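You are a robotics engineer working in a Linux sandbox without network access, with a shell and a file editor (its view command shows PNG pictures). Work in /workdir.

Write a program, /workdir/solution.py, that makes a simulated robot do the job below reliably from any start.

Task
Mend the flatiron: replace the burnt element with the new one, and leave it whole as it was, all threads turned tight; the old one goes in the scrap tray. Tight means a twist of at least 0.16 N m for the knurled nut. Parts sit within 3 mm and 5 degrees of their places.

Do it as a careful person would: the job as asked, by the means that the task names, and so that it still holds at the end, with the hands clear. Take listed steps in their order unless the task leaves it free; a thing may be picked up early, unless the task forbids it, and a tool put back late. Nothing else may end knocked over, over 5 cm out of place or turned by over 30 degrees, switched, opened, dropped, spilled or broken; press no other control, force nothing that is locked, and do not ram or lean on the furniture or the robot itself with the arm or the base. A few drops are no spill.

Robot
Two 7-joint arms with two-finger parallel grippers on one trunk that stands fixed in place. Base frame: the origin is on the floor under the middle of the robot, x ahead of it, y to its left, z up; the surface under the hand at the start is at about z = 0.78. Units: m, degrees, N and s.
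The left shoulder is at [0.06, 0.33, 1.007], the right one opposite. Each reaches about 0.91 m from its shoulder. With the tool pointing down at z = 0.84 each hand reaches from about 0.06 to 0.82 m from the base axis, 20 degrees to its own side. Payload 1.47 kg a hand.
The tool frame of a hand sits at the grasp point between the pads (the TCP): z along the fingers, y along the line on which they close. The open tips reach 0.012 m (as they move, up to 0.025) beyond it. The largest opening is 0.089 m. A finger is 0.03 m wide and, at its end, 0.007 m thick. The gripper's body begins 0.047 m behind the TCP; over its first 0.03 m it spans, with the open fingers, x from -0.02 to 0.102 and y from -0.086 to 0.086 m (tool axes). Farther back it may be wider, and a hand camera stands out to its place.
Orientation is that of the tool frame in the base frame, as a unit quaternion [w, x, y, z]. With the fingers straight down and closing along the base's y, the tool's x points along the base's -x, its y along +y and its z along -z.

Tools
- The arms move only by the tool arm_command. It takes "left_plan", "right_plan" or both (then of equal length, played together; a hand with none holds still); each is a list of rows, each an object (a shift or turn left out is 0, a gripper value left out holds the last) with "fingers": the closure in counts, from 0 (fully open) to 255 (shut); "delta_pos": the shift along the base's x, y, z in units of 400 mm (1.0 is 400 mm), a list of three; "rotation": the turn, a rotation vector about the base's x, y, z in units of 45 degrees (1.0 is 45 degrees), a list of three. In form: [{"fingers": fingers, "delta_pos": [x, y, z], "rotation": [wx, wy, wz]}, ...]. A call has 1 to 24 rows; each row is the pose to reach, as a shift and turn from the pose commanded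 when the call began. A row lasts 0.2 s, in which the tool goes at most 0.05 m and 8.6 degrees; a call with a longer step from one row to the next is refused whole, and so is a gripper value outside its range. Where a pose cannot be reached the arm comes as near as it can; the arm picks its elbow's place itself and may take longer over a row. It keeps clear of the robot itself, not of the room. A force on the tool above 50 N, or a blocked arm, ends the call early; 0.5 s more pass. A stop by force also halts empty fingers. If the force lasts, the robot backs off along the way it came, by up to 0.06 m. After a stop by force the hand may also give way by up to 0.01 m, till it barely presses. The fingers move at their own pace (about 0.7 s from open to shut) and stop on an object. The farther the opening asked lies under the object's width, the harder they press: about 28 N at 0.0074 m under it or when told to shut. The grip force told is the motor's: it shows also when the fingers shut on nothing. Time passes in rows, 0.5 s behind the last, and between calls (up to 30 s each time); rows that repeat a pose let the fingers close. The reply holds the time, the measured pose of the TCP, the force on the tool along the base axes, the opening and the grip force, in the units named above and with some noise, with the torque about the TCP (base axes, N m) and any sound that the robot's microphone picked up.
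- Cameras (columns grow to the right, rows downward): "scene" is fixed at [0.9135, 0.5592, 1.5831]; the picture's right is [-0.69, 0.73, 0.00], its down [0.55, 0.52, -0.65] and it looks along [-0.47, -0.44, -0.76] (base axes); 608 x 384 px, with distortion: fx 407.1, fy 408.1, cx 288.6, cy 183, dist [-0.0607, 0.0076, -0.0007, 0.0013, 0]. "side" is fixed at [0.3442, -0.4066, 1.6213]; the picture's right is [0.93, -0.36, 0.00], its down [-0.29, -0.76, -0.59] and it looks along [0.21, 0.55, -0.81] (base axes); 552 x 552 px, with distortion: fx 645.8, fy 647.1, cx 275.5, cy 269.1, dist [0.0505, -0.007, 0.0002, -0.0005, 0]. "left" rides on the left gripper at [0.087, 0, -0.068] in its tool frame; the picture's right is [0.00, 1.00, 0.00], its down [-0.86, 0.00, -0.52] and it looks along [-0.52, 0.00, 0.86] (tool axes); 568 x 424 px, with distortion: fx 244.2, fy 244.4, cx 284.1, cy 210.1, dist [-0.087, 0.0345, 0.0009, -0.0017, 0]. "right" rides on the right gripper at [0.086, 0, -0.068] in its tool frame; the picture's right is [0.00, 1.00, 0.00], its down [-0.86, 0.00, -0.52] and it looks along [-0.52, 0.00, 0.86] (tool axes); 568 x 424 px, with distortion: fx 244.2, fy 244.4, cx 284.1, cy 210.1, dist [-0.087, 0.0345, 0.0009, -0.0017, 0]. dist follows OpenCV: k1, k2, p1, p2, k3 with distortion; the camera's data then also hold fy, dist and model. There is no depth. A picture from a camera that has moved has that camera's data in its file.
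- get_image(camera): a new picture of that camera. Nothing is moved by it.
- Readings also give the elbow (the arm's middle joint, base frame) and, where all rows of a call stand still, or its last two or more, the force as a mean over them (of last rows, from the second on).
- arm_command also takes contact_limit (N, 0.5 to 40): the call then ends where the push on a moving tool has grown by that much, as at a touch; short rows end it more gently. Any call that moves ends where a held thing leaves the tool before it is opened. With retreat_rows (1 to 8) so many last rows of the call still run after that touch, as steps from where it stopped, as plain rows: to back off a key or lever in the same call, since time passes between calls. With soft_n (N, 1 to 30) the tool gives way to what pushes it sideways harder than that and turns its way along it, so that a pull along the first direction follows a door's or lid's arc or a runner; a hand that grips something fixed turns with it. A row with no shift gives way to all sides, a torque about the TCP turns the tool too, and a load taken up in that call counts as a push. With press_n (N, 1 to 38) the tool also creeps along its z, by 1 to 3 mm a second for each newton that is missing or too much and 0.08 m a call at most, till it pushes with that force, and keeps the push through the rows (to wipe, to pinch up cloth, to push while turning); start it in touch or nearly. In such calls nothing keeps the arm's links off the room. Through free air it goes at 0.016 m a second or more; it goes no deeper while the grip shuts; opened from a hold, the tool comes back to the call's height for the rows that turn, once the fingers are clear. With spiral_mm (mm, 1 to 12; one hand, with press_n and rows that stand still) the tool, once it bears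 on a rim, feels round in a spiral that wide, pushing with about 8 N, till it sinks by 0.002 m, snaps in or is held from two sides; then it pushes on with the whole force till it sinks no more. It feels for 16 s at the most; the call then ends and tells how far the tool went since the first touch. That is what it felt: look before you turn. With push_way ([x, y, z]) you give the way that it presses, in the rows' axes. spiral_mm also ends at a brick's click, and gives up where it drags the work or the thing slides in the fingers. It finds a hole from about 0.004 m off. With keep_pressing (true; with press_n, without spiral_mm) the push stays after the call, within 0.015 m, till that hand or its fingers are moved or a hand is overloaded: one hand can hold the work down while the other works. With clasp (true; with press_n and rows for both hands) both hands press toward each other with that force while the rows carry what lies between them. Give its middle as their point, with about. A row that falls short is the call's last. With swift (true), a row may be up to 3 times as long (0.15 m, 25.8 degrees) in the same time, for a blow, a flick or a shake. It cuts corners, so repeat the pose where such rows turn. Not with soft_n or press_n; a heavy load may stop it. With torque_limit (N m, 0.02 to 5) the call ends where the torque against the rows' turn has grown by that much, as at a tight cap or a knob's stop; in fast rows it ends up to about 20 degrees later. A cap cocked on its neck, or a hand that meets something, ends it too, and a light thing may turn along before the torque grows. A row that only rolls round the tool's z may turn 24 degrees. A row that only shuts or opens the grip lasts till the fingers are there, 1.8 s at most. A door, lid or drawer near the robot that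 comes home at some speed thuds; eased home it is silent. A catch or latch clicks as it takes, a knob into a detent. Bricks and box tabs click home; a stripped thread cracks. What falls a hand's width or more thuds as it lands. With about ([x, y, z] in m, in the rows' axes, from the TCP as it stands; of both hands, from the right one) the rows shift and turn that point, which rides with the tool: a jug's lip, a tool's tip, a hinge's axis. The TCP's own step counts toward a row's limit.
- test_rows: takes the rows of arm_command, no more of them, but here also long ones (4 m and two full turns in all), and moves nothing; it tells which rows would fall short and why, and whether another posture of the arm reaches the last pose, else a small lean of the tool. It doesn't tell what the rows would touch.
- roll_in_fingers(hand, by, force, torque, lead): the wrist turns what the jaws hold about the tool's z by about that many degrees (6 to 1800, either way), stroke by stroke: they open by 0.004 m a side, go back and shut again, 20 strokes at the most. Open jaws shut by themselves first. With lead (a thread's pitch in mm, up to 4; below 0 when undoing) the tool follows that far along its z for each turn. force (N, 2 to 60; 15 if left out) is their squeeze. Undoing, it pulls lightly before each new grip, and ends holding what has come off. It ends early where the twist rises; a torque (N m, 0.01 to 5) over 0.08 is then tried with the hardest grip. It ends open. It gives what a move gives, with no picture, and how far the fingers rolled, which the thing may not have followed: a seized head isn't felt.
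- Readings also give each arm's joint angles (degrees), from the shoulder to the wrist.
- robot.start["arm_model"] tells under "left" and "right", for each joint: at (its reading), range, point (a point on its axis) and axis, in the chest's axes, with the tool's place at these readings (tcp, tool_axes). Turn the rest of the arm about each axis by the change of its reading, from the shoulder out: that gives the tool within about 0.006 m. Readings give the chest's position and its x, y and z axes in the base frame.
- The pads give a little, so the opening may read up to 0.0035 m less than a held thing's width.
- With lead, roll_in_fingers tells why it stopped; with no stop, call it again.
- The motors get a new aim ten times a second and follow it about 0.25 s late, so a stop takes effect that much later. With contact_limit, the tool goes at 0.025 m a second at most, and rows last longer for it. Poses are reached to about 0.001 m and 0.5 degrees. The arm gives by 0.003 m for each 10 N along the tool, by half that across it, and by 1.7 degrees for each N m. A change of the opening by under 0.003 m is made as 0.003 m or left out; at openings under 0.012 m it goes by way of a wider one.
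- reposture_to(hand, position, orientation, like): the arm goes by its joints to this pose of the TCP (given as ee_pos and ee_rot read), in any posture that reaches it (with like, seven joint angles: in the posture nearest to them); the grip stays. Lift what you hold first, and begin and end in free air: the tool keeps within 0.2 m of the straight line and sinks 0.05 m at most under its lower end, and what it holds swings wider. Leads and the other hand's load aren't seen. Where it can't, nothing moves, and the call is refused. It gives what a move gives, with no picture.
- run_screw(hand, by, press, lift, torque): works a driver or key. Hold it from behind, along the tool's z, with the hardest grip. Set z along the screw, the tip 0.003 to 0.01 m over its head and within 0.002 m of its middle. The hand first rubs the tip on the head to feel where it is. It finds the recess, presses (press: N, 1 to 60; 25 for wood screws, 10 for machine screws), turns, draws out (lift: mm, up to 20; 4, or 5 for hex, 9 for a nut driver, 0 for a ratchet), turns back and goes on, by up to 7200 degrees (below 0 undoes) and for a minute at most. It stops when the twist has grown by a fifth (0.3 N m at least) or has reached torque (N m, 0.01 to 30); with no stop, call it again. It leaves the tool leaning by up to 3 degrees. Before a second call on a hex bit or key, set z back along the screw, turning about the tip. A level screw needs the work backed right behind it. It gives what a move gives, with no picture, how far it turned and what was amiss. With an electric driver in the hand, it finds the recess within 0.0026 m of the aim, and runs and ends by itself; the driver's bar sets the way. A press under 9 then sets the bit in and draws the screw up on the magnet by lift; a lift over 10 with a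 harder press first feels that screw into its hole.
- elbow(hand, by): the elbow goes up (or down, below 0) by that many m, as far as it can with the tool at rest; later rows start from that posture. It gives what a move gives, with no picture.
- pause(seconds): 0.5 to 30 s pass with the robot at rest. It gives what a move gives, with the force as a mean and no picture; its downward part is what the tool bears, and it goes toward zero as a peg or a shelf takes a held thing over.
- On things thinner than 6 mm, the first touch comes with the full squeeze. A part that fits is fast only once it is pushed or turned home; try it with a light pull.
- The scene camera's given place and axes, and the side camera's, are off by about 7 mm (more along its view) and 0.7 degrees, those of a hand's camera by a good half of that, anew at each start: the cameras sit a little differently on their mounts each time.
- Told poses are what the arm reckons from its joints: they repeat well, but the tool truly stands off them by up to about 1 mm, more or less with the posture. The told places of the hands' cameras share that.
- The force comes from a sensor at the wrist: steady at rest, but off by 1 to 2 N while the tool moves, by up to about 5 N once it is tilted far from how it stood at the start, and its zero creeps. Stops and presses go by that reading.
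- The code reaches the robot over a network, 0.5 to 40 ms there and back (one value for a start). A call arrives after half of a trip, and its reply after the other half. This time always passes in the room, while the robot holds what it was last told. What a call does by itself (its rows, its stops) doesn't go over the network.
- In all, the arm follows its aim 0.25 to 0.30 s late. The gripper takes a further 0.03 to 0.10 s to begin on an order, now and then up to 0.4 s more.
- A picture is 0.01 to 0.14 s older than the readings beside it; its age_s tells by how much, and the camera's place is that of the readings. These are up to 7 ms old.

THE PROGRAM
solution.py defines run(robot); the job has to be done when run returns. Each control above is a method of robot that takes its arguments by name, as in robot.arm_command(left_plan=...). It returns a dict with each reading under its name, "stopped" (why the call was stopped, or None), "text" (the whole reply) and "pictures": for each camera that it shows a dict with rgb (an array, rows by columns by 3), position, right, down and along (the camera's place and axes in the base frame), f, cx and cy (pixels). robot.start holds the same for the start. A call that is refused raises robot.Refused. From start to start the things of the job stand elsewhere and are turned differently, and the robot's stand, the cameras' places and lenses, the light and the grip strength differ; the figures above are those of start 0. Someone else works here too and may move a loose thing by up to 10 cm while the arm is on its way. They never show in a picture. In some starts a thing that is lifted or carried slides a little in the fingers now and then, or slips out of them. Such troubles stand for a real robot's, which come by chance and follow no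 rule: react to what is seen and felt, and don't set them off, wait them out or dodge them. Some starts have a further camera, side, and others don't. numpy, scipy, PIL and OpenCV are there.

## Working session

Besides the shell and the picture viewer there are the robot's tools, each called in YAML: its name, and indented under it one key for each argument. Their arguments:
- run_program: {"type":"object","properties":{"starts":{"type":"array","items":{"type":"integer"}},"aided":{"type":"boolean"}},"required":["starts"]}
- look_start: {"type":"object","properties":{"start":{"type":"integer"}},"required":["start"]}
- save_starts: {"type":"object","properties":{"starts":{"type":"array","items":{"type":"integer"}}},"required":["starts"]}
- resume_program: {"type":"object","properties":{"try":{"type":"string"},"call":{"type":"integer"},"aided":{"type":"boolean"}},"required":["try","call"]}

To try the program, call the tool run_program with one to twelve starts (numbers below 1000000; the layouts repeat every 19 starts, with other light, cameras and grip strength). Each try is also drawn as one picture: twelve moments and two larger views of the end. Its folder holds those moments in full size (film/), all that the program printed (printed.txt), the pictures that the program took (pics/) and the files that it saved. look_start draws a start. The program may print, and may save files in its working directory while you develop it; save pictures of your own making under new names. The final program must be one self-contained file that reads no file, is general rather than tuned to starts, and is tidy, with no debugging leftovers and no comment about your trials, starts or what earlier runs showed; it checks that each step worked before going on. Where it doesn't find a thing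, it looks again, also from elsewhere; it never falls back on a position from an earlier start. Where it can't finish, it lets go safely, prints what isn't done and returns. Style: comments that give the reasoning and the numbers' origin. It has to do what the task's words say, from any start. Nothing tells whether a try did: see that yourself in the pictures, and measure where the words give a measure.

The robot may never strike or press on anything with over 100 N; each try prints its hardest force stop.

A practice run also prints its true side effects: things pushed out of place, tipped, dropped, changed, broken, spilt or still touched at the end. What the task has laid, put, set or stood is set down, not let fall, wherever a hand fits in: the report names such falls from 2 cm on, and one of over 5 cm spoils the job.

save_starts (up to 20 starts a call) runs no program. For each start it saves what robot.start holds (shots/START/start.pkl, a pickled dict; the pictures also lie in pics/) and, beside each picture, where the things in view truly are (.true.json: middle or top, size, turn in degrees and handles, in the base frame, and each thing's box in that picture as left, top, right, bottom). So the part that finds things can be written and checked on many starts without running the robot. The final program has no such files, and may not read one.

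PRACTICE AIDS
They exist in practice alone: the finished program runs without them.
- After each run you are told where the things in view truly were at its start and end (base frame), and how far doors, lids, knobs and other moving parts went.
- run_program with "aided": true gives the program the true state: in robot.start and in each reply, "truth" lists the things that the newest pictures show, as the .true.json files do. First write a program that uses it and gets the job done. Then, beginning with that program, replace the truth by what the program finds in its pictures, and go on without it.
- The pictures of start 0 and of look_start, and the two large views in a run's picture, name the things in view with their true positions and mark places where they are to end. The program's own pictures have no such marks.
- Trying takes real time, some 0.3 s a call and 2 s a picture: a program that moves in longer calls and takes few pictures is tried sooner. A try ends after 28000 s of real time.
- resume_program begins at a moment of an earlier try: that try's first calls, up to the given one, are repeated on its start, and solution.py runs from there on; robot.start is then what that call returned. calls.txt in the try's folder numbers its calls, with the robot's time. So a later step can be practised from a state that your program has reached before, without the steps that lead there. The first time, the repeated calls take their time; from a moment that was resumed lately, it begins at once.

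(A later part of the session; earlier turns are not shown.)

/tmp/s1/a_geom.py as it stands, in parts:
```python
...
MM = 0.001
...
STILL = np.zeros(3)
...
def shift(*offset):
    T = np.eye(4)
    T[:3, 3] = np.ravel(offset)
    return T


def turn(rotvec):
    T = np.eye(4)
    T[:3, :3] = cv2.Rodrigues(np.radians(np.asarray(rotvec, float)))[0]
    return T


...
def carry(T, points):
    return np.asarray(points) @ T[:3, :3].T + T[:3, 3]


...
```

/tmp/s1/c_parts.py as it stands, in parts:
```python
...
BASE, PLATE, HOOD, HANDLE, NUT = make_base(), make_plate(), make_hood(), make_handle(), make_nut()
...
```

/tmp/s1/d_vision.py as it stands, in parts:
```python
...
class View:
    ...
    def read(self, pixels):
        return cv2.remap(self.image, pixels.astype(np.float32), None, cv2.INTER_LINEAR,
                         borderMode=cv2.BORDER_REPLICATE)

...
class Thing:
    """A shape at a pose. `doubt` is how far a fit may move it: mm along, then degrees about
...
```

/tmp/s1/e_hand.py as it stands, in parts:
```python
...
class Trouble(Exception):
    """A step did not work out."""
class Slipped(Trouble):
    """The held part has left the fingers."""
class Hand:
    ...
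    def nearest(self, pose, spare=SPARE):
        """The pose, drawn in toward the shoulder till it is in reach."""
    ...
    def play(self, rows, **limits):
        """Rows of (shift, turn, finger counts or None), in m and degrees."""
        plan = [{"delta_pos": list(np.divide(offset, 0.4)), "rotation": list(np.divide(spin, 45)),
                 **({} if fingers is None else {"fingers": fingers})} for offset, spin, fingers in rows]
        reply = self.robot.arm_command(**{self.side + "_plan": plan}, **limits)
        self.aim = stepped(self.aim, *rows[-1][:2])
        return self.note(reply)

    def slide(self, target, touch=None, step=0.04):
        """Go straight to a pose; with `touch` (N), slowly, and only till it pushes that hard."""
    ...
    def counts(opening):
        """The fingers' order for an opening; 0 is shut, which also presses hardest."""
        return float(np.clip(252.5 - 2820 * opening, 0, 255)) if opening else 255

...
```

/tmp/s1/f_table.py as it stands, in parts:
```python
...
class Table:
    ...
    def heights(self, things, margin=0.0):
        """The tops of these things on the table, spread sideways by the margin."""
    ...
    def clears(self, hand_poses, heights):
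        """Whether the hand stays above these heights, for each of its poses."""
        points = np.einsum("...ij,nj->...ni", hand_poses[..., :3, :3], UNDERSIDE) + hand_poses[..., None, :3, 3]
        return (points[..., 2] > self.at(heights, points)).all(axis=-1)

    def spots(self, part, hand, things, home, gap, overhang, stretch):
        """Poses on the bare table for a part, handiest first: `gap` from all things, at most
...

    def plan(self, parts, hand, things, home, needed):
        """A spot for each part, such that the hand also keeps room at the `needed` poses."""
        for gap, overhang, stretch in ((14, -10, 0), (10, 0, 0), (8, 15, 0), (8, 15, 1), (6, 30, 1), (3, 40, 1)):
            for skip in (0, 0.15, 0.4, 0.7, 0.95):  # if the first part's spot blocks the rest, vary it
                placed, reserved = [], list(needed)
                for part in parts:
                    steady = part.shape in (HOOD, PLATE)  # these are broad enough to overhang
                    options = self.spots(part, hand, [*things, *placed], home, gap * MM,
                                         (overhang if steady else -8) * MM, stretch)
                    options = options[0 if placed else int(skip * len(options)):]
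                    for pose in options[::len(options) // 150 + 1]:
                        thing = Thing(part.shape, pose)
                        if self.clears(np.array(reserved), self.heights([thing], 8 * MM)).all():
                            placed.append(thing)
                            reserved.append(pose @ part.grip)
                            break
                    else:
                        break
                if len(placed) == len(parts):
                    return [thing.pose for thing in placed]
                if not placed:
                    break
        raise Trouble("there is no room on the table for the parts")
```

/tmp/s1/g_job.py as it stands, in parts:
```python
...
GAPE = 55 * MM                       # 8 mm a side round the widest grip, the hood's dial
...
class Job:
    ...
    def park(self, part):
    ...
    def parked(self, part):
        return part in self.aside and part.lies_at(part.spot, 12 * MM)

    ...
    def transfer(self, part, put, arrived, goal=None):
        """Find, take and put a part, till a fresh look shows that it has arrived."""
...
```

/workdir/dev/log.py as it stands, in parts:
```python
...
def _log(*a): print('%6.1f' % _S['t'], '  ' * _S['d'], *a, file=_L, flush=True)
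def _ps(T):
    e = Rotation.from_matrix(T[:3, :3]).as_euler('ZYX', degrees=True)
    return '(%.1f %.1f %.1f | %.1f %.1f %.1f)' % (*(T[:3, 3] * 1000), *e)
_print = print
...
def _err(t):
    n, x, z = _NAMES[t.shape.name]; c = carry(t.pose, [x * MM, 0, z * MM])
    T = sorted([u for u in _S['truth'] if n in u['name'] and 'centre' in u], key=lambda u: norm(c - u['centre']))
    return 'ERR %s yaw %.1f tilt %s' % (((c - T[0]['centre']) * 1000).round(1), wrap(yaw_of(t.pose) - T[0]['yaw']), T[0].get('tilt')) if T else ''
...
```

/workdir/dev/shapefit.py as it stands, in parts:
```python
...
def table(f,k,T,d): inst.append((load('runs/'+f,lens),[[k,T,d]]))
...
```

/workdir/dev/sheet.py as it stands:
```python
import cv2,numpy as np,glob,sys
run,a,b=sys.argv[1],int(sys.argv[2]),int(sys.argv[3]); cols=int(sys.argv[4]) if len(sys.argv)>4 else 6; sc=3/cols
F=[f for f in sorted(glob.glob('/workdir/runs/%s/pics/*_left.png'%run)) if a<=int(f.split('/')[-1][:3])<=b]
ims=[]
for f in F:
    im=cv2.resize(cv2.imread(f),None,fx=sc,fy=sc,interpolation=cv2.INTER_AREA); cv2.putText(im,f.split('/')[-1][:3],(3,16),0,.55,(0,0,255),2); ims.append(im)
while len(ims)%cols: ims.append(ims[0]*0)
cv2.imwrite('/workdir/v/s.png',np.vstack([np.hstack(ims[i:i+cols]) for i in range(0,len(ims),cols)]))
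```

```bash
cd /workdir && rm -rf /tmp/s2 && cp -r /tmp/s1 /tmp/s2 && python3 - <<'P'
f='/tmp/s2/f_table.py'; s=open(f).read()
i=s.index('    def plan(self, parts, hand')
s=s[:i]+'''    def arrange(self, parts, hand, things, home, needed, gap, overhang, stretch):
        """A spot for each part in turn, such that the hand also keeps room at the `needed` poses."""
        for skip in (0, 0.15, 0.4, 0.7, 0.95):  # if the first part's spot blocks the rest, vary it
            placed, reserved = {}, list(needed)
            for part in parts:
                steady = part.shape in (HOOD, PLATE)  # these are broad enough to overhang
                options = self.spots(part, hand, [*things, *placed.values()], home, gap * MM,
                                     (overhang if steady else -8) * MM, stretch)
                options = options[0 if placed else int(skip * len(options)):]
                for pose in options[::len(options) // 150 + 1]:
                    thing = Thing(part.shape, pose)
                    if self.clears(np.array(reserved), self.heights([thing], 8 * MM)).all():
                        placed[part] = thing
                        reserved.append(pose @ part.grip)
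                        break
                else:
                    break
            if len(placed) == len(parts):
                return placed
            if not placed:
                break
        return None

    def exposure(self, placed):
        """By how much, in all, the parts that can roll or topple stand too near the edge."""
        corners = [carry(t.pose, t.shape.corners) for t in placed if t.shape in (NUT, HANDLE)]
        return sum(max(self.front - c[:, 0].min(), c[:, 1].max() - self.left, -0.08) + 0.08 for c in corners)

    def plan(self, parts, *setting):
        """The roomiest arrangement, unless a tighter one keeps the parts clearly farther from the edge."""
        best, least = None, np.inf
        for limits in ((14, -10, 0), (10, 0, 0), (8, 15, 0), (8, 15, 1), (6, 30, 1), (3, 40, 1)):
            for order in ORDERS(parts):
                if least > 0.02 and not (best and limits[0] < 6):
                    placed = self.arrange(order, *setting, *limits)
                    if placed and self.exposure(placed.values()) < least - 0.02:
                        best, least = placed, self.exposure(placed.values())
        if best is None:
            raise Trouble("there is no room on the table for the parts")
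        return [best[part].pose for part in parts]
ORDERS = eval(os.environ.get('ORD', 'lambda p: (p,)'))
'''
open(f,'w').write(s)
P
(SRC=/tmp/s2 O=a ORD='lambda p:(p,p[2:]+p[:2])' python3 dev/t25.py > /tmp/o1.txt & SRC=/tmp/s2 O=b python3 dev/t25.py > /tmp/o2.txt; wait); cat /tmp/o1.txt; echo; cat /tmp/o2.txt
```

```text
Still running in the background as job /tmp/bash_jobs.1000/b20e333cbec0 (pid 15616).
```

```bash
cat /tmp/o1.txt; echo; cat /tmp/o2.txt
```

```text
L 0 pass [ 8. -8.] 0 cpu 72 clear [1, 1, 1, 1, 1] edge [94, 214, 244, -11, -12] hyaw -90 far 337
L 1 pass [ 8. 15.] 0 cpu 63 clear [1, 1, 1, 1, 1] edge [92, 212, 72, -14, -7] hyaw -80 far 180
L 2 pass [10. -8.] 0 cpu 34 clear [1, 1, 1, 1, 1] edge [132, 109, 62, 8, 13] hyaw -10 far 272
L 3 pass [10. -8.] 0 cpu 28 clear [1, 1, 1, 1, 1] edge [209, 239, 92, 3, 0] hyaw 170 far 200
L 4 pass [ 6. -8.] 1 cpu 98 clear [1, 1, 1, 1, 1] edge [182, 227, 234, -20, -11] hyaw -90 far 327
L 5 pass [ 8. 15.] 0 cpu 79 clear [1, 1, 1, 1, 1] edge [92, 107, 180, -12, 1] hyaw -59 far 324
L 6 pass [ 8. 15.] 1 cpu 68 clear [1, 1, 1, 1, 1] edge [74, 82, 87, 0, 0] hyaw 10 far 297
L 7 pass [10. -8.] 0 cpu 38 clear [1, 1, 1, 1, 1] edge [122, 129, 186, 15, 3] hyaw -69 far 307
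L 8 pass [ 8. -8.] 1 cpu 75 clear [1, 1, 1, 1, 1] edge [212, 204, 249, 17, -11] hyaw 90 far 342

L 0 pass [ 8. -8.] 0 cpu 11 clear [1, 1, 1, 1, 1] edge [94, 214, 244, -11, -12] hyaw -90 far 337
L 1 pass [ 6. -8.] 1 cpu 14 clear [1, 1, 1, 1, 1] edge [212, 84, 34, 2, 9] hyaw -80 far 142
L 2 pass [10. -8.] 0 cpu  4 clear [1, 1, 1, 1, 1] edge [132, 109, 62, 8, 13] hyaw -10 far 272
L 3 pass [10. -8.] 0 cpu  3 clear [1, 1, 1, 1, 1] edge [209, 239, 92, 3, 0] hyaw 170 far 200
L 4 pass [ 6. -8.] 1 cpu  6 clear [1, 1, 1, 1, 1] edge [182, 227, 234, -20, -11] hyaw -90 far 327
L 5 pass [ 8. -8.] 1 cpu 12 clear [1, 1, 1, 1, 1] edge [174, 144, 180, 17, 1] hyaw -59 far 324
L 6 pass [ 6. -8.] 1 cpu 11 clear [1, 1, 1, 1, 1] edge [142, 82, 13, 0, -14] hyaw -100 far 117
L 7 pass [10. -8.] 0 cpu  5 clear [1, 1, 1, 1, 1] edge [122, 129, 186, 15, 3] hyaw -69 far 307
L 8 pass [ 8. -8.] 1 cpu  9 clear [1, 1, 1, 1, 1] edge [212, 204, 249, 17, -11] hyaw 90 far 342
L 9 pass [ 8. -8.] 1 cpu 12 clear [1, 1, 1, 1, 1] edge [209, 202, 198, 14, 8] hyaw -69 far 320
L10 pass [ 6. -8.] 1 cpu  3 clear [1, 1, 1, 1, 1] edge [34, 14, 80, -26, -17] hyaw 0 far 284
L11 pass [10. -8.] 0 cpu  4 clear [1, 1, 1, 1, 1] edge [97, 239, 194, 7, 177] hyaw -90 far 287
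L12 pass [ 8. -8.] 0 cpu  4 clear [1, 1, 1, 1, 1] edge [217, 224, 247, 0, 0] hyaw -90 far 339
L13 pass [ 8. -8.] 1 cpu  6 clear [1, 1, 1, 1, 1] edge [214, 109, 244, -3, -1] hyaw -90 far 337
L14 pass [ 8. -8.] 0 cpu  5 clear [1, 1, 1, 1, 1] edge [112, 172, 239, -14, 21] hyaw -90 far 332
L15 pass [ 6. -8.] 1 cpu 10 clear [1, 0, 1, 1, 1] edge [214, 214, 14, 4, -5] hyaw -80 far 122
L16 pass [ 8. -8.] 0 cpu 10 clear [1, 1, 1, 1, 1] edge [204, 92, 210, -9, -4] hyaw -100 far 315
L17 pass [ 8. -8.] 0 cpu  3 clear [1, 1, 1, 1, 1] edge [87, 169, 90, -6, -14] hyaw -170 far 197
L18 pass [ 8. -8.] 0 cpu  9 clear [1, 1, 1, 1, 1] edge [197, 189, 210, -5, -4] hyaw -100 far 315
```

```bash
cd /workdir && kill -- -$(cat /tmp/bash_jobs.1000/b20e333cbec0/pid); cat > dev/x_h.py <<'P'
# repeated drops of the handle over its spot
def _drops(self):
    rng = np.random.default_rng(int(self.robot.start['pictures']['left']['rgb'].sum())); part, h = self.handle, self.hand
    for k in range(5):
        state = {'armed': True}
        def put(p):
            if state['armed']:
                state['armed'] = False
                up = rng.uniform(0.06, 0.14); t = part.spot @ shift(0, 0, up) @ part.usual @ turn(rng.uniform(-10, 10) * Y) @ turn(rng.uniform(-3, 3) * X)
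                h.slide(h.nearest(t)); _log('SCENARIO handle', k, 'up %.3f' % up, _ps(part.spot)); _print('drop', k, 'up %.3f' % up, 'edge %.3f' % (part.spot[0, 3] - self.table.front))
                h.empty = -np.inf
                try: h.play([(o * Z, STILL, h.counts(GAPE)) for o in (0.003, 0.006, 0.01)])
                except Slipped: pass
                raise Slipped('INJECTED')
            _print('   retaken, grip usual', p.grip is p.usual); self.park(p)
        self.transfer(part, put, lambda p: not state['armed'] and self.parked(p))
        _print('   recovered', _S['t'])
_hunt1 = Job.hunt
def hunt(self, thing):
    _hunt1(self, thing); _print('   found', _ps(thing.pose), _err(thing))
Job.hunt = hunt
_steps0 = Job.steps
Job.steps = lambda self: _steps0(self)[:4] + [('drops', partial(_drops, self))]
P
cp /tmp/s2/f_table.py src/f_table.py && sed -i 's/^ORDERS = .*/ORDERS = lambda p: (p,)/' src/f_table.py && ./build.sh dev dev/x_h.py
```

```text
1774 lines
```

run_program:
  starts: [3040,3044,3048,3052,3053,3054]
  aided: true

```text
start 3040: the program ran to its end; ended at 1104 s after 389 calls; force stops 0; side effects: di handle on the floor; picture: runs/036_start3040/film.png
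truly, at the start (base frame, m): flatiron base middle [0.539, 0.17, 0.843], turned -91.0 degrees; new element middle [0.489, 0.404, 0.8], turned 176.0 degrees; chrome hood middle [0.539, 0.17, 0.812], turned -91.0 degrees; red flatiron handle middle [0.54, 0.189, 0.853], turned -91.0 degrees; knurled nut middle [0.54, 0.23, 0.894], turned -91.0 degrees; knurled nut middle [0.538, 0.13, 0.894], turned -91.0 degrees; scrap top [0.537, -0.113, 0.784], turned -91.0 degrees; grey silicone mat middle [0.539, 0.17, 0.782], turned -91.0 degrees; element rest middle [0.553, 0.438, 0.788], turned -65.0 degrees; scrap tray middle [0.537, -0.113, 0.791], turned -91.0 degrees
truly, at the end (base frame, m): flatiron base middle [0.539, 0.171, 0.843], turned -91.0 degrees; new element middle [0.489, 0.404, 0.8], turned 176.0 degrees; chrome hood middle [0.538, 0.171, 0.812], turned -91.0 degrees; red flatiron handle middle [0.623, 0.239, 0.013], turned -86.0 degrees; knurled nut middle [0.487, 0.329, 0.786], turned 95.0 degrees; knurled nut middle [0.608, 0.321, 0.786], turned 146.0 degrees; scrap top [0.542, -0.144, 0.784], turned -90.0 degrees; element rest middle [0.553, 0.438, 0.788], turned -65.0 degrees; grey silicone mat middle [0.539, 0.171, 0.782], turned -91.0 degrees
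truly, parts that move: large fibre router front antenna turns from 4 (shut) to 95 (open) degrees: 4.4 at the start, 4.4 to 4.4 on the way, 4.4 at the end; bit case lid turns from 0 (shut) to 165 (open) degrees: -0 at the start, -0 to -0 on the way, -0 at the end
drop 0 up 0.086 edge 0.257
handle: INJECTED
   found (640.1 186.9 780.0 | -87.8 0.0 0.0) ERR [-0.3  0.4  0. ] yaw 0.2 tilt 0
   retaken, grip usual True
   recovered 405.7
drop 1 up 0.074 edge 0.257
handle: INJECTED
   found (647.2 93.8 792.6 | -97.6 -0.1 79.0) ERR [0.4 0.8 0.3] yaw -0.6 tilt 80
   recovered 511.4
drop 2 up 0.075 edge 0.055
handle: INJECTED
   found (538.7 -172.2 792.8 | -89.5 2.5 91.7) ERR [-119.4 -402.   779.2] yaw -6.0 tilt 90
handle: the fingers did not get round it
   found (538.2 -168.3 794.4 | -91.0 -0.3 90.9) ERR [-119.7 -397.2  780.8] yaw -4.7 tilt 90
handle: the fingers did not get round it
   found (542.9 -37.9 795.3 | 89.9 -0.8 -90.8) ERR [-115.1 -286.3  781.7] yaw 175.1 tilt 90
handle: the fingers did not get round it
handle: the handle was not found
handle: the handle was not found
handle: the handle was not found
handle: the handle was not found
handle: the handle was not found
   found (543.7 -66.0 793.3 | 90.3 -2.4 -87.9) ERR [-114.2 -314.8  781.2] yaw 174.0 tilt 90
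handle: the fingers did not get round it
Stopped: the handle could not be put in its place. Not done: drops.
end t 1103.6 pictures 75

start 3044: the program ran to its end; ended at 1157 s after 444 calls; force stops 0; side effects: none; picture: runs/036_start3044/film.png
truly, at the start (base frame, m): flatiron base middle [0.624, 0.218, 0.843], turned -89.0 degrees; new element middle [0.585, 0.477, 0.802], turned 145.0 degrees; chrome hood middle [0.624, 0.218, 0.812], turned -89.0 degrees; red flatiron handle middle [0.624, 0.237, 0.853], turned -89.0 degrees; knurled nut middle [0.623, 0.277, 0.894], turned -89.0 degrees; knurled nut middle [0.624, 0.178, 0.894], turned -89.0 degrees; scrap top [0.636, -0.054, 0.784], turned -98.0 degrees; scrap tray middle [0.636, -0.054, 0.791], turned -98.0 degrees
truly, at the end (base frame, m): flatiron base middle [0.628, 0.222, 0.843], turned -96.0 degrees; new element middle [0.585, 0.477, 0.802], turned 145.0 degrees; chrome hood middle [0.628, 0.222, 0.812], turned -96.0 degrees; red flatiron handle middle [0.759, 0.237, 0.793], turned -81.0 degrees; knurled nut middle [0.675, 0.367, 0.786], turned 117.0 degrees; knurled nut middle [0.72, 0.111, 0.786], turned 67.0 degrees; scrap top [0.636, -0.054, 0.784], turned -98.0 degrees; element rest middle [0.619, 0.487, 0.788], turned -75.0 degrees; grey silicone mat middle [0.624, 0.218, 0.782], turned -89.0 degrees
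truly, parts that move: large fibre router front antenna turns from 4 (shut) to 95 (open) degrees: 4.4 at the start, 4.4 to 4.4 on the way, 4.4 at the end; bit case lid turns from 0 (shut) to 165 (open) degrees: -0 at the start, -0 to -0 on the way, -0 at the end
drop 0 up 0.127 edge 0.248
handle: INJECTED
   found (717.6 238.8 782.0 | -98.4 -0.1 -9.5) ERR [-0.3  0.4 -0.5] yaw -0.4 tilt 10
   retaken, grip usual True
   recovered 433.7
drop 1 up 0.097 edge 0.248
handle: INJECTED
   found (726.1 135.0 780.0 | 92.8 0.0 0.0) ERR [-0.5  0.5  0. ] yaw -179.2 tilt 0
   retaken, grip usual True
   retaken, grip usual True
   recovered 603.4
drop 2 up 0.097 edge 0.248
handle: INJECTED
   found (725.9 221.2 793.2 | -80.6 -0.4 -91.1) ERR [-0.1 -0.7 -0.5] yaw -0.0 tilt 90
handle: the fingers did not get round it
   found (725.8 221.5 793.9 | -80.6 -0.4 -91.8) ERR [-0.2 -0.4 -0.2] yaw 0.1 tilt 90
handle: the fingers did not get round it
   found (726.2 221.3 793.9 | -80.5 -0.4 -91.6) ERR [ 0.1 -0.6 -0.1] yaw 0.1 tilt 90
handle: the fingers did not get round it
   found (726.4 221.4 793.6 | -80.5 -0.4 -91.3) ERR [ 0.3 -0.4 -0.3] yaw 0.0 tilt 90
handle: the fingers did not get round it
   found (726.1 221.4 794.2 | -80.5 -0.4 -91.8) ERR [ 0.  -0.5 -0. ] yaw -0.0 tilt 90
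handle: the fingers did not get round it
   found (726.1 221.5 793.9 | -80.5 -0.4 -91.5) ERR [ 0.1 -0.4 -0.1] yaw 0.0 tilt 90
handle: the fingers did not get round it
   found (726.3 221.3 793.6 | -80.5 -0.4 -91.3) ERR [ 0.2 -0.6 -0.3] yaw 0.1 tilt 90
handle: the fingers did not get round it
   found (726.2 221.3 794.1 | -80.5 -0.4 -91.8) ERR [ 0.1 -0.6 -0.1] yaw 0.1 tilt 90
handle: the fingers did not get round it
   found (726.1 221.4 794.0 | -80.5 -0.4 -91.6) ERR [ 0.  -0.5 -0.1] yaw 0.1 tilt 90
handle: the fingers did not get round it
Stopped: the handle could not be put in its place. Not done: drops.
end t 1156.7 pictures 79

start 3048: the program ran to its end; ended at 894 s after 315 calls; force stops 0; side effects: none; picture: runs/036_start3048/film.png
truly, at the start (base frame, m): flatiron base middle [0.641, 0.2, 0.843], turned -99.0 degrees; new element middle [0.615, 0.516, 0.804], turned 161.0 degrees; chrome hood middle [0.641, 0.2, 0.812], turned -99.0 degrees; red flatiron handle middle [0.644, 0.218, 0.853], turned -99.0 degrees; knurled nut middle [0.65, 0.259, 0.894], turned -99.0 degrees; knurled nut middle [0.635, 0.16, 0.894], turned -99.0 degrees; scrap top [0.603, -0.07, 0.784], turned -89.0 degrees; grey silicone mat middle [0.641, 0.2, 0.782], turned -99.0 degrees; scrap tray middle [0.603, -0.07, 0.791], turned -89.0 degrees
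truly, at the end (base frame, m): flatiron base middle [0.646, 0.193, 0.843], turned -93.0 degrees; new element middle [0.615, 0.516, 0.804], turned 161.0 degrees; chrome hood middle [0.646, 0.192, 0.812], turned -93.0 degrees; red flatiron handle middle [0.768, 0.164, 0.793], turned 100.0 degrees; knurled nut middle [0.705, 0.35, 0.786], turned 110.0 degrees; knurled nut middle [0.696, 0.035, 0.786], turned 29.0 degrees; scrap top [0.603, -0.07, 0.784], turned -89.0 degrees; grey silicone mat middle [0.641, 0.199, 0.782], turned -99.0 degrees; element rest middle [0.665, 0.488, 0.788], turned -73.0 degrees
truly, parts that move: bit case lid turns from 0 (shut) to 165 (open) degrees: -0 at the start, -0 to -0 on the way, -0 at the end; large fibre router front antenna turns from 4 (shut) to 95 (open) degrees: 4.4 at the start, 4.4 to 4.4 on the way, 4.4 at the end
drop 0 up 0.092 edge 0.263
handle: INJECTED
   found (732.8 168.4 793.9 | 100.5 -1.0 92.1) ERR [ 0.9  1.5 -0.6] yaw 1.6 tilt 90
handle: the fingers did not get round it
   found (733.0 168.4 793.6 | 100.5 -0.8 91.7) ERR [ 1.1  1.5 -0.5] yaw 1.3 tilt 90
handle: the fingers did not get round it
   found (733.0 168.7 793.9 | 100.2 -0.2 91.1) ERR [1.1 1.6 0.1] yaw 0.4 tilt 90
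handle: the fingers did not get round it
   found (732.9 168.7 794.0 | 100.3 -0.4 91.9) ERR [ 1.   1.6 -0.2] yaw 0.7 tilt 90
handle: the fingers did not get round it
   found (733.0 168.5 793.4 | 100.5 -0.5 91.5) ERR [ 1.1  1.5 -0.6] yaw 1.0 tilt 90
handle: the fingers did not get round it
   found (733.0 168.9 793.8 | 100.2 -0.2 91.0) ERR [1.1 1.7 0.2] yaw 0.4 tilt 90
handle: the fingers did not get round it
   found (732.8 168.6 794.4 | 100.4 -0.6 92.0) ERR [0.9 1.6 0.1] yaw 1.0 tilt 90
handle: the fingers did not get round it
   found (733.0 168.4 793.6 | 100.5 -0.7 91.6) ERR [ 1.1  1.5 -0.5] yaw 1.3 tilt 90
handle: the fingers did not get round it
   found (732.7 168.7 794.0 | 100.2 -0.2 90.9) ERR [0.8 1.6 0.4] yaw 0.5 tilt 90
handle: the fingers did not get round it
Stopped: the handle could not be put in its place. Not done: drops.
end t 894.4 pictures 60

start 3052: the program ran to its end; ended at 865 s after 319 calls; force stops 0; side effects: none; picture: runs/036_start3052/film.png
truly, at the start (base frame, m): flatiron base middle [0.584, 0.15, 0.843], turned -97.0 degrees; new element middle [0.602, 0.522, 0.804], turned 59.0 degrees; chrome hood middle [0.584, 0.15, 0.812], turned -97.0 degrees; red flatiron handle middle [0.587, 0.169, 0.853], turned -97.0 degrees; knurled nut middle [0.592, 0.209, 0.894], turned -97.0 degrees; knurled nut middle [0.579, 0.11, 0.894], turned -97.0 degrees; scrap top [0.578, -0.128, 0.784], turned -90.0 degrees; grey silicone mat middle [0.584, 0.15, 0.782], turned -97.0 degrees; element rest middle [0.619, 0.449, 0.788], turned -98.0 degrees
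truly, at the end (base frame, m): flatiron base middle [0.584, 0.151, 0.843], turned -97.0 degrees; new element middle [0.602, 0.522, 0.804], turned 59.0 degrees; chrome hood middle [0.584, 0.151, 0.812], turned -97.0 degrees; red flatiron handle middle [0.731, 0.138, 0.793], turned -98.0 degrees; knurled nut middle [0.661, 0.299, 0.786], turned 108.0 degrees; knurled nut middle [0.668, 0.029, 0.786], turned 65.0 degrees; scrap top [0.578, -0.128, 0.784], turned -90.0 degrees; element rest middle [0.619, 0.449, 0.788], turned -98.0 degrees; grey silicone mat middle [0.584, 0.15, 0.782], turned -97.0 degrees
truly, parts that move: large fibre router front antenna turns from 4 (shut) to 95 (open) degrees: 4.4 at the start, 4.4 to 4.4 on the way, 4.4 at the end; bit case lid turns from 0 (shut) to 165 (open) degrees: -0 at the start, -0 to -0 on the way, -0 at the end; large fibre router power button slides from 0 (shut) to 2 (open) mm: -0 at the start, -0 to -0 on the way, -0 at the end
drop 0 up 0.140 edge 0.260
handle: INJECTED
   found (695.3 133.7 793.6 | -98.0 -0.5 -91.5) ERR [ 0.3  0.2 -0.4] yaw -0.5 tilt 90
handle: the fingers did not get round it
   found (695.5 133.9 793.1 | -98.1 -0.4 -91.1) ERR [ 0.5  0.4 -0.6] yaw -0.5 tilt 90
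handle: the fingers did not get round it
   found (695.7 133.6 793.4 | -98.0 -0.2 -91.2) ERR [ 0.7  0.2 -0.4] yaw -0.2 tilt 90
handle: the fingers did not get round it
   found (695.6 133.7 794.0 | -98.1 -0.3 -91.7) ERR [ 0.6  0.2 -0. ] yaw -0.4 tilt 90
handle: the fingers did not get round it
   found (695.7 133.7 793.3 | -98.2 -0.4 -91.2) ERR [ 0.7  0.2 -0.5] yaw -0.6 tilt 90
handle: the fingers did not get round it
   found (695.5 133.5 793.3 | -98.0 -0.2 -91.1) ERR [ 0.5  0.  -0.4] yaw -0.2 tilt 90
handle: the fingers did not get round it
   found (695.7 133.6 793.9 | -98.1 -0.4 -91.5) ERR [ 0.6  0.1 -0.1] yaw -0.5 tilt 90
handle: the fingers did not get round it
   found (695.8 133.8 793.1 | -98.2 -0.4 -91.0) ERR [ 0.8  0.2 -0.6] yaw -0.6 tilt 90
handle: the fingers did not get round it
   found (695.7 133.6 793.4 | -98.0 -0.3 -91.2) ERR [ 0.6  0.1 -0.4] yaw -0.3 tilt 90
handle: the fingers did not get round it
Stopped: the handle could not be put in its place. Not done: drops.
end t 864.8 pictures 60

start 3053: the program ran to its end; ended at 871 s after 319 calls; force stops 0; side effects: none; picture: runs/036_start3053/film.png
truly, at the start (base frame, m): flatiron base middle [0.59, 0.087, 0.843], turned -96.0 degrees; new element middle [0.565, 0.359, 0.802], turned 103.0 degrees; chrome hood middle [0.59, 0.087, 0.812], turned -96.0 degrees; red flatiron handle middle [0.592, 0.106, 0.853], turned -96.0 degrees; knurled nut middle [0.596, 0.146, 0.894], turned -96.0 degrees; knurled nut middle [0.586, 0.047, 0.894], turned -96.0 degrees; scrap top [0.572, -0.211, 0.784], turned -76.0 degrees; scrap tray middle [0.572, -0.211, 0.791], turned -76.0 degrees; grey silicone mat middle [0.59, 0.087, 0.782], turned -96.0 degrees
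truly, at the end (base frame, m): flatiron base middle [0.59, 0.107, 0.843], turned -97.0 degrees; new element middle [0.565, 0.359, 0.802], turned 103.0 degrees; chrome hood middle [0.59, 0.107, 0.812], turned -97.0 degrees; red flatiron handle middle [0.722, 0.101, 0.795], turned -119.0 degrees; knurled nut middle [0.532, -0.069, 0.786], turned 89.0 degrees; knurled nut middle [0.653, 0.232, 0.786], turned 135.0 degrees; scrap top [0.572, -0.211, 0.784], turned -76.0 degrees; element rest middle [0.619, 0.357, 0.788], turned -80.0 degrees
nut: it slipped out of the fingers
drop 0 up 0.120 edge 0.260
handle: INJECTED
   found (686.8 108.8 797.2 | -117.9 -0.6 -93.8) ERR [ 0.1  0.9 -0.3] yaw -0.5 tilt 93
handle: the fingers did not get round it
   found (687.0 109.8 797.4 | -118.6 -0.2 -94.4) ERR [ 0.1  0.4 -0.3] yaw 0.2 tilt 93
handle: the fingers did not get round it
   found (687.2 109.7 797.4 | -118.7 -0.4 -94.3) ERR [ 0.4  0.3 -0.3] yaw -0.2 tilt 93
handle: the fingers did not get round it
   found (687.2 109.6 797.6 | -118.6 -0.0 -94.3) ERR [ 0.4  0.3 -0. ] yaw 0.4 tilt 93
handle: the fingers did not get round it
   found (687.3 109.8 797.3 | -118.6 -0.2 -94.3) ERR [ 0.5  0.4 -0.3] yaw 0.1 tilt 93
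handle: the fingers did not get round it
   found (687.2 109.8 797.6 | -118.7 -0.4 -94.3) ERR [ 0.4  0.3 -0.2] yaw -0.2 tilt 93
handle: the fingers did not get round it
   found (687.2 109.6 797.8 | -118.5 0.0 -94.3) ERR [0.4 0.3 0.2] yaw 0.5 tilt 93
handle: the fingers did not get round it
   found (687.0 109.8 797.6 | -118.6 -0.2 -94.4) ERR [ 0.2  0.4 -0.1] yaw 0.2 tilt 93
handle: the fingers did not get round it
   found (687.2 109.8 797.5 | -118.7 -0.3 -94.4) ERR [ 0.4  0.3 -0.2] yaw -0.0 tilt 93
handle: the fingers did not get round it
Stopped: the handle could not be put in its place. Not done: drops.
end t 871.5 pictures 60

start 3054: the program ran to its end; ended at 863 s after 317 calls; force stops 0; side effects: none; picture: runs/036_start3054/film.png
truly, at the start (base frame, m): flatiron base middle [0.572, 0.194, 0.843], turned -93.0 degrees; new element middle [0.567, 0.517, 0.798], turned -154.0 degrees; chrome hood middle [0.572, 0.194, 0.812], turned -93.0 degrees; red flatiron handle middle [0.573, 0.213, 0.853], turned -93.0 degrees; knurled nut middle [0.575, 0.253, 0.894], turned -93.0 degrees; knurled nut middle [0.57, 0.153, 0.894], turned -93.0 degrees; scrap top [0.579, -0.135, 0.784], turned -92.0 degrees
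truly, at the end (base frame, m): flatiron base middle [0.572, 0.194, 0.843], turned -93.0 degrees; new element middle [0.567, 0.517, 0.798], turned -154.0 degrees; chrome hood middle [0.572, 0.194, 0.812], turned -93.0 degrees; red flatiron handle middle [0.743, 0.072, 0.794], turned -117.0 degrees; knurled nut middle [0.54, 0.037, 0.786], turned 107.0 degrees; knurled nut middle [0.601, 0.028, 0.786], turned 114.0 degrees; scrap top [0.579, -0.135, 0.784], turned -92.0 degrees; grey silicone mat middle [0.572, 0.194, 0.782], turned -93.0 degrees; element rest middle [0.66, 0.452, 0.788], turned -89.0 degrees
truly, parts that move: large fibre router front antenna turns from 4 (shut) to 95 (open) degrees: 4.4 at the start, 4.4 to 4.4 on the way, 4.4 at the end
drop 0 up 0.075 edge 0.252
handle: INJECTED
   found (707.4 80.0 795.1 | -116.8 -1.8 -91.4) ERR [-0.1  0.7 -0.1] yaw -1.6 tilt 90
handle: the fingers did not get round it
   found (707.1 80.0 794.5 | -116.6 -1.2 -90.8) ERR [-0.4  0.8 -0.2] yaw -0.8 tilt 90
handle: the fingers did not get round it
   found (706.9 79.6 794.9 | -116.4 -1.2 -91.0) ERR [-0.6  0.6  0.1] yaw -0.6 tilt 90
handle: the fingers did not get round it
   found (707.2 79.9 794.9 | -116.6 -1.5 -90.9) ERR [-0.3  0.7  0.1] yaw -1.1 tilt 90
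handle: the fingers did not get round it
   found (707.3 79.9 794.6 | -116.5 -1.1 -91.1) ERR [-0.2  0.8 -0.3] yaw -0.6 tilt 90
handle: the fingers did not get round it
   found (707.1 79.6 794.9 | -116.4 -1.2 -91.0) ERR [-0.3  0.5  0.1] yaw -0.7 tilt 90
handle: the fingers did not get round it
   found (707.1 79.9 795.0 | -116.6 -1.5 -91.0) ERR [-0.3  0.7  0.2] yaw -1.1 tilt 90
handle: the fingers did not get round it
   found (706.9 79.9 794.7 | -116.5 -1.2 -91.1) ERR [-0.5  0.7 -0.2] yaw -0.7 tilt 90
handle: the fingers did not get round it
   found (707.1 79.7 794.8 | -116.5 -1.4 -91.1) ERR [-0.3  0.6 -0.1] yaw -0.8 tilt 90
handle: the fingers did not get round it
Stopped: the handle could not be put in its place. Not done: drops.
end t 862.5 pictures 60
```

```bash
cd /workdir && for s in 3052 3054 3048; do echo == $s; grep -A400 "SCENARIO handle" runs/036_start$s/log.txt | grep -E -A7 "GRIP|GRASP" | grep -v "look\|FIT" | cut -c1-230 | sed -n 1,26p; done; python3 dev/sheet.py 036_start3052 0 999 6 >/dev/null
```

```text
== 3052
 347.5      GRIP 13 (50.0 -18.5 29.4 | 90.0 -70.0 -0.0) -> (717.9 80.2 811.7 | -8.2 21.5 -0.5)
 363.3        . (596.0 126.4 984.9 | -8.3 21.4 -0.8) lag [-0.4  0.1 -0.1] F [0.1 0.3 0.2] tz 0.06 op 55.1 0.0 q [17  3 12] 
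 364.4        . (607.8 122.0 949.7 | -8.2 21.3 -0.6) lag [ 0.2 -0.1 -0.3] F [0.  0.  0.2] tz 0.04 op 55.1 0.1 q [17  3 12] 
 364.4      GRASP handle
 369.7          . (643.0 108.8 841.8 | -8.2 21.3 -0.6) lag [-0.1  0.2  0.1] F [-0.1  0.  -0.1] tz 0.04 op 55.1 0.1 q [18  3 12] 
 370.6          . (644.6 108.2 840.5 | -8.2 21.6 -0.6) lag [-73.3  28.   28.8] F [ 0.   0.3 -0.1] tz 0.05 op 55.1 0.1 q [18  2 12]  left hand out of reach, approached as far as the arm can: row 1 (row 1: the arm is stretched; shor
 370.6 PRINT handle: the fingers did not get round it
 370.6    RELEASE
 371.3        . (642.7 108.5 855.2 | -8.2 21.6 -0.6) lag [ -1.9   0.3 -94.8] F [-0.2  0.   0.4] tz 0.03 op 55.1 0.1 q [18  2 12]  left hand out of reach, approached as far as the arm can: row 1 (row 1: the arm is stretched; short 
 372.8        . (609.3 121.1 950.7 | -8.2 21.4 -0.7) lag [ 0.2 -0.2  0.7] F [0.2 0.2 0.1] tz 0.04 op 55.1 0.1 q [17  5 13] 
 372.8    HUNT handle
--
 385.6      GRIP 13 (50.0 -18.5 29.4 | 90.0 -70.0 -0.0) -> (717.9 80.3 811.4 | -8.3 21.1 -0.4)
 401.2        . (598.0 125.8 985.0 | -8.2 21.0 -0.6) lag [-0.2  0.  -0. ] F [-0.2  0.1  0.3] tz 0.04 op 55.1 0.0 q [16  5 13] 
 402.4        . (609.5 121.9 949.8 | -8.1 21.0 -0.5) lag [ 0.1  0.4 -0.2] F [-0.2  0.2  0. ] tz 0.04 op 55.1 0.1 q [17  5 13] 
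 402.4      GRASP handle
 406.9          . (639.1 110.1 859.7 | -8.1 20.9 -0.4) lag [ 0.1 -0.2  0.2] F [-0.2  0.1  0. ] tz 0.04 op 55.1 0.0 q [17  4 12] 
 408.4          . (644.5 107.7 842.0 | -8.1 21.0 -0.5) lag [-0.5 -0.3  0.6] F [-0.1  0.2  0. ] tz 0.04 op 55.1 0.0 q [18  4 12] 
 409.4          . (647.4 107.3 839.4 | -8.1 20.9 -0.4) lag [-70.5  27.   28. ] F [ 0.2 -0.1  0.1] tz 0.02 op 55.1 0.2 q [18  4 12]  left hand out of reach, approached as far as the arm can: row 2 (row 2: the arm is stretched; shor
 409.4 PRINT handle: the fingers did not get round it
 409.4    RELEASE
 410.1        . (645.0 107.6 851.0 | -8.1 20.9 -0.4) lag [ -2.4   0.3 -99. ] F [0.3 0.  0.2] tz 0.04 op 55.1 0.1 q [18  4 12]  left hand out of reach, approached as far as the arm can: row 1 (row 1: the arm is stretched; short by 
 411.5        . (611.8 120.4 950.6 | -8.1 20.9 -0.4) lag [0.4 0.  0.6] F [ 0.2 -0.1  0.2] tz 0.03 op 55.1 0.0 q [17  5 13] 
--
 435.7      GRIP 13 (50.0 -18.5 29.4 | 90.0 -70.0 -0.0) -> (718.2 80.0 811.4 | -8.1 21.2 -0.2)
 470.1        . (598.7 125.2 984.4 | -7.9 21.1 -0.1) lag [ 0.1 -0.3 -0.6] F [ 0.  -0.2  0.4] tz 0.02 op 55.1 0.1 q [17  4 13] 
== 3054
 345.2      GRIP 13 (50.0 -18.5 29.4 | 90.0 -70.0 -0.0) -> (711.8 22.5 814.4 | -27.5 21.4 -1.9)
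 361.3        . (576.1 86.3 985.5 | -27.4 21.2 -1.9) lag [-0.1 -0.2  0.5] F [ 0.  -0.5  1.1] tz 0.01 op 55.1 0.0 q [24  1 -2] 
 362.5        . (588.7 80.1 949.3 | -27.3 21.3 -1.9) lag [-0.1 -0.4 -0.7] F [ 0.  -0.4  1. ] tz 0.02 op 55.1 0.1 q [24  1 -2] 
 362.5      GRASP handle
 367.8          . (621.2 64.9 844.8 | -27.3 21.3 -1.9) lag [-0.2 -0.2  0.4] F [ 0.  -0.5  1.2] tz 0.01 op 55.1 0.1 q [24  1 -2] 
 368.8          . (624.3 64.1 842.6 | -27.3 21.1 -1.8) lag [-87.5  41.6  28.2] F [-0.1 -0.6  1.1] tz 0.0 op 55.1 0.1 q [25  0 -2]  left hand out of reach, approached as far as the arm can: row 2 (row 2: the arm is stretched; short
 368.8 PRINT handle: the fingers did not get round it
 368.8    RELEASE
 369.5        . (622.4 64.2 851.8 | -27.3 21.3 -1.9) lag [ -1.9   0.1 -20.8] F [-0.5 -1.   0.8] tz -0.03 op 55.1 0.0 q [25  0 -2]  left hand out of reach, approached as far as the arm can: row 1 (row 1: the arm is stretched; short
 370.9        . (588.2 80.6 950.9 | -27.3 21.1 -1.9) lag [0.2 0.2 0.9] F [ 0.1 -0.4  0.9] tz 0.01 op 55.1 0.0 q [24  1 -2] 
 370.9    HUNT handle
--
 383.5      GRIP 13 (50.0 -18.5 29.4 | 90.0 -70.0 -0.0) -> (711.4 22.3 813.6 | -27.0 20.8 -1.3)
 399.2        . (579.4 85.0 984.9 | -27.0 20.8 -1.3) lag [ 0.   0.3 -0.1] F [-0.3 -0.5  1.2] tz 0.0 op 55.1 0.1 q [25  1 -2] 
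 400.3        . (590.2 80.0 949.5 | -27.1 20.9 -1.4) lag [-0.   0.4 -0.5] F [-0.2 -0.3  0.8] tz 0.02 op 55.1 0.2 q [25  1 -2] 
 400.3      GRASP handle
 405.7          . (624.9 63.2 843.6 | -27.0 20.8 -1.3) lag [ 0.3 -0.1 -0. ] F [-0.1 -0.7  0.9] tz -0.01 op 55.1 0.1 q [25  1 -2] 
 406.4          . (625.4 62.3 842.8 | -27.0 20.8 -1.3) lag [-86.   40.   29.2] F [-0.4 -0.8  1.1] tz -0.02 op 55.1 0.1 q [25  1 -2]  left hand out of reach, approached as far as the arm can: row 1 (row 1: the arm is stretched; sho
 406.4 PRINT handle: the fingers did not get round it
 406.4    RELEASE
 407.2        . (623.9 64.1 852.3 | -27.0 20.9 -1.2) lag [ -1.5   1.8 -20.5] F [-0.3 -0.7  1. ] tz -0.03 op 55.1 0.2 q [25  1 -2]  left hand out of reach, approached as far as the arm can: row 1 (row 1: the arm is stretched; short
 408.5        . (589.7 79.7 950.6 | -27.0 20.8 -1.3) lag [ 0.2 -0.6  0.6] F [-0.3 -0.6  1. ] tz -0.01 op 55.1 0.0 q [25  0 -2] 
 408.5    HUNT handle
--
 434.4      GRIP 13 (50.0 -18.5 29.4 | 90.0 -70.0 -0.0) -> (711.4 22.0 813.9 | -26.8 21.0 -1.3)
 468.6        . (578.1 85.8 984.9 | -26.9 20.9 -1.3) lag [ 0.5  0.5 -0.1] F [-0.4 -0.9  0.7] tz -0.01 op 55.1 0.3 q [25  0 -2] 
== 3048
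 364.9      GRIP 14 (50.0 18.5 29.4 | -90.0 -70.0 0.0) -> (753.3 222.8 812.2 | 10.9 22.1 1.1)
 380.6        . (626.7 242.5 984.9 | 10.9 22.1 1.3) lag [-0.1  0.2 -0.1] F [ 0.1  0.5 -0.3] tz 0.04 op 55.2 0.1 q [ 2  9 20] 
 381.8        . (638.6 240.6 950.3 | 11.0 22.2 1.5) lag [-0.   0.1  0.3] F [ 0.1  0.5 -0.3] tz 0.05 op 55.2 0.0 q [ 3  9 20] 
 381.8      GRASP handle
 385.9          . (664.0 237.4 878.8 | 11.0 22.1 1.3) lag [-12.2   2.7  36.6] F [ 0.3  1.4 -0.8] tz 0.02 op 55.7 0.5 q [ 4  8 20] stopped in row 17 : the force on the tool changed by as much as was asked; the commanded pose now l
 385.9 PRINT handle: the fingers did not get round it
 385.9    RELEASE
 386.9        . (662.9 236.5 916.4 | 10.9 21.8 0.9) lag [ -1.1  -0.9 -33.6] F [ 0.1  0.3 -0.7] tz 0.03 op 55.2 0.3 q [ 5  8 20]  left hand out of reach, approached as far as the arm can: row 2 (row 2: the arm is stretched; short b
 388.1        . (638.1 240.4 948.7 | 11.1 21.9 1.0) lag [-1.1  0.2 -1.3] F [ 0.   0.3 -0.4] tz 0.05 op 55.2 0.2 q [ 3  8 20] 
 388.1    HUNT handle
 389.1        . (626.6 242.7 984.9 | 11.0 21.8 1.0) lag [-0.7  0.7 -0.1] F [ 0.4  0.2 -0.5] tz 0.02 op 55.2 0.1 q [ 2  8 20] 
--
 401.3      GRIP 14 (50.0 18.5 29.4 | -90.0 -70.0 0.0) -> (753.3 222.8 811.9 | 10.8 21.7 0.8)
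 417.2        . (629.2 242.0 985.1 | 10.8 21.5 0.8) lag [ 0.4 -0.1  0.1] F [ 0.1  0.1 -0.3] tz 0.02 op 55.2 0.1 q [ 3  7 20] 
 418.5        . (640.5 240.2 950.0 | 10.8 21.6 0.9) lag [-0.1 -0.  -0. ] F [ 0.1  0.4 -0.6] tz 0.04 op 55.2 0.0 q [ 4  6 19] 
 418.5      GRASP handle
 422.4          . (665.2 237.3 880.1 | 10.8 21.5 0.9) lag [-13.    2.9  38.2] F [ 0.   1.6 -1.5] tz 0.01 op 55.7 0.1 q [ 4  6 19] stopped in row 17 : the force on the tool changed by as much as was asked; the commanded pose now l
 422.4 PRINT handle: the fingers did not get round it
 422.4    RELEASE
 423.4        . (664.6 236.9 916.8 | 10.8 21.4 0.7) lag [ -0.6  -0.4 -33.2] F [0.6 1.3 0.7] tz -0.03 op 55.7 0.0 q [ 5  6 20]  left hand out of reach, approached as far as the arm can: row 2 (row 2: the arm is stretched; short by 
 424.6        . (641.8 240.0 949.7 | 10.8 21.5 0.8) lag [-1.1 -0.3 -0.3] F [ 0.3  0.1 -0.6] tz 0.02 op 55.2 0.1 q [ 3  7 20] 
 424.6    HUNT handle
 425.6        . (628.0 242.1 985.9 | 10.8 21.5 0.8) lag [-1.  -0.3  0.9] F [ 0.5  0.6 -0.4] tz 0.03 op 55.2 0.2 q [ 3  7 20] 
--
 451.5      GRIP 14 (50.0 18.5 29.4 | -90.0 -70.0 0.0) -> (753.4 223.1 811.9 | 10.3 21.1 0.2)
 486.1        . (630.9 242.1 984.8 | 10.2 21.3 0.3) lag [ 0.   0.1 -0.2] F [ 0.  -0.1 -0.4] tz 0.01 op 55.2 0.1 q [ 4  6 19] 
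```

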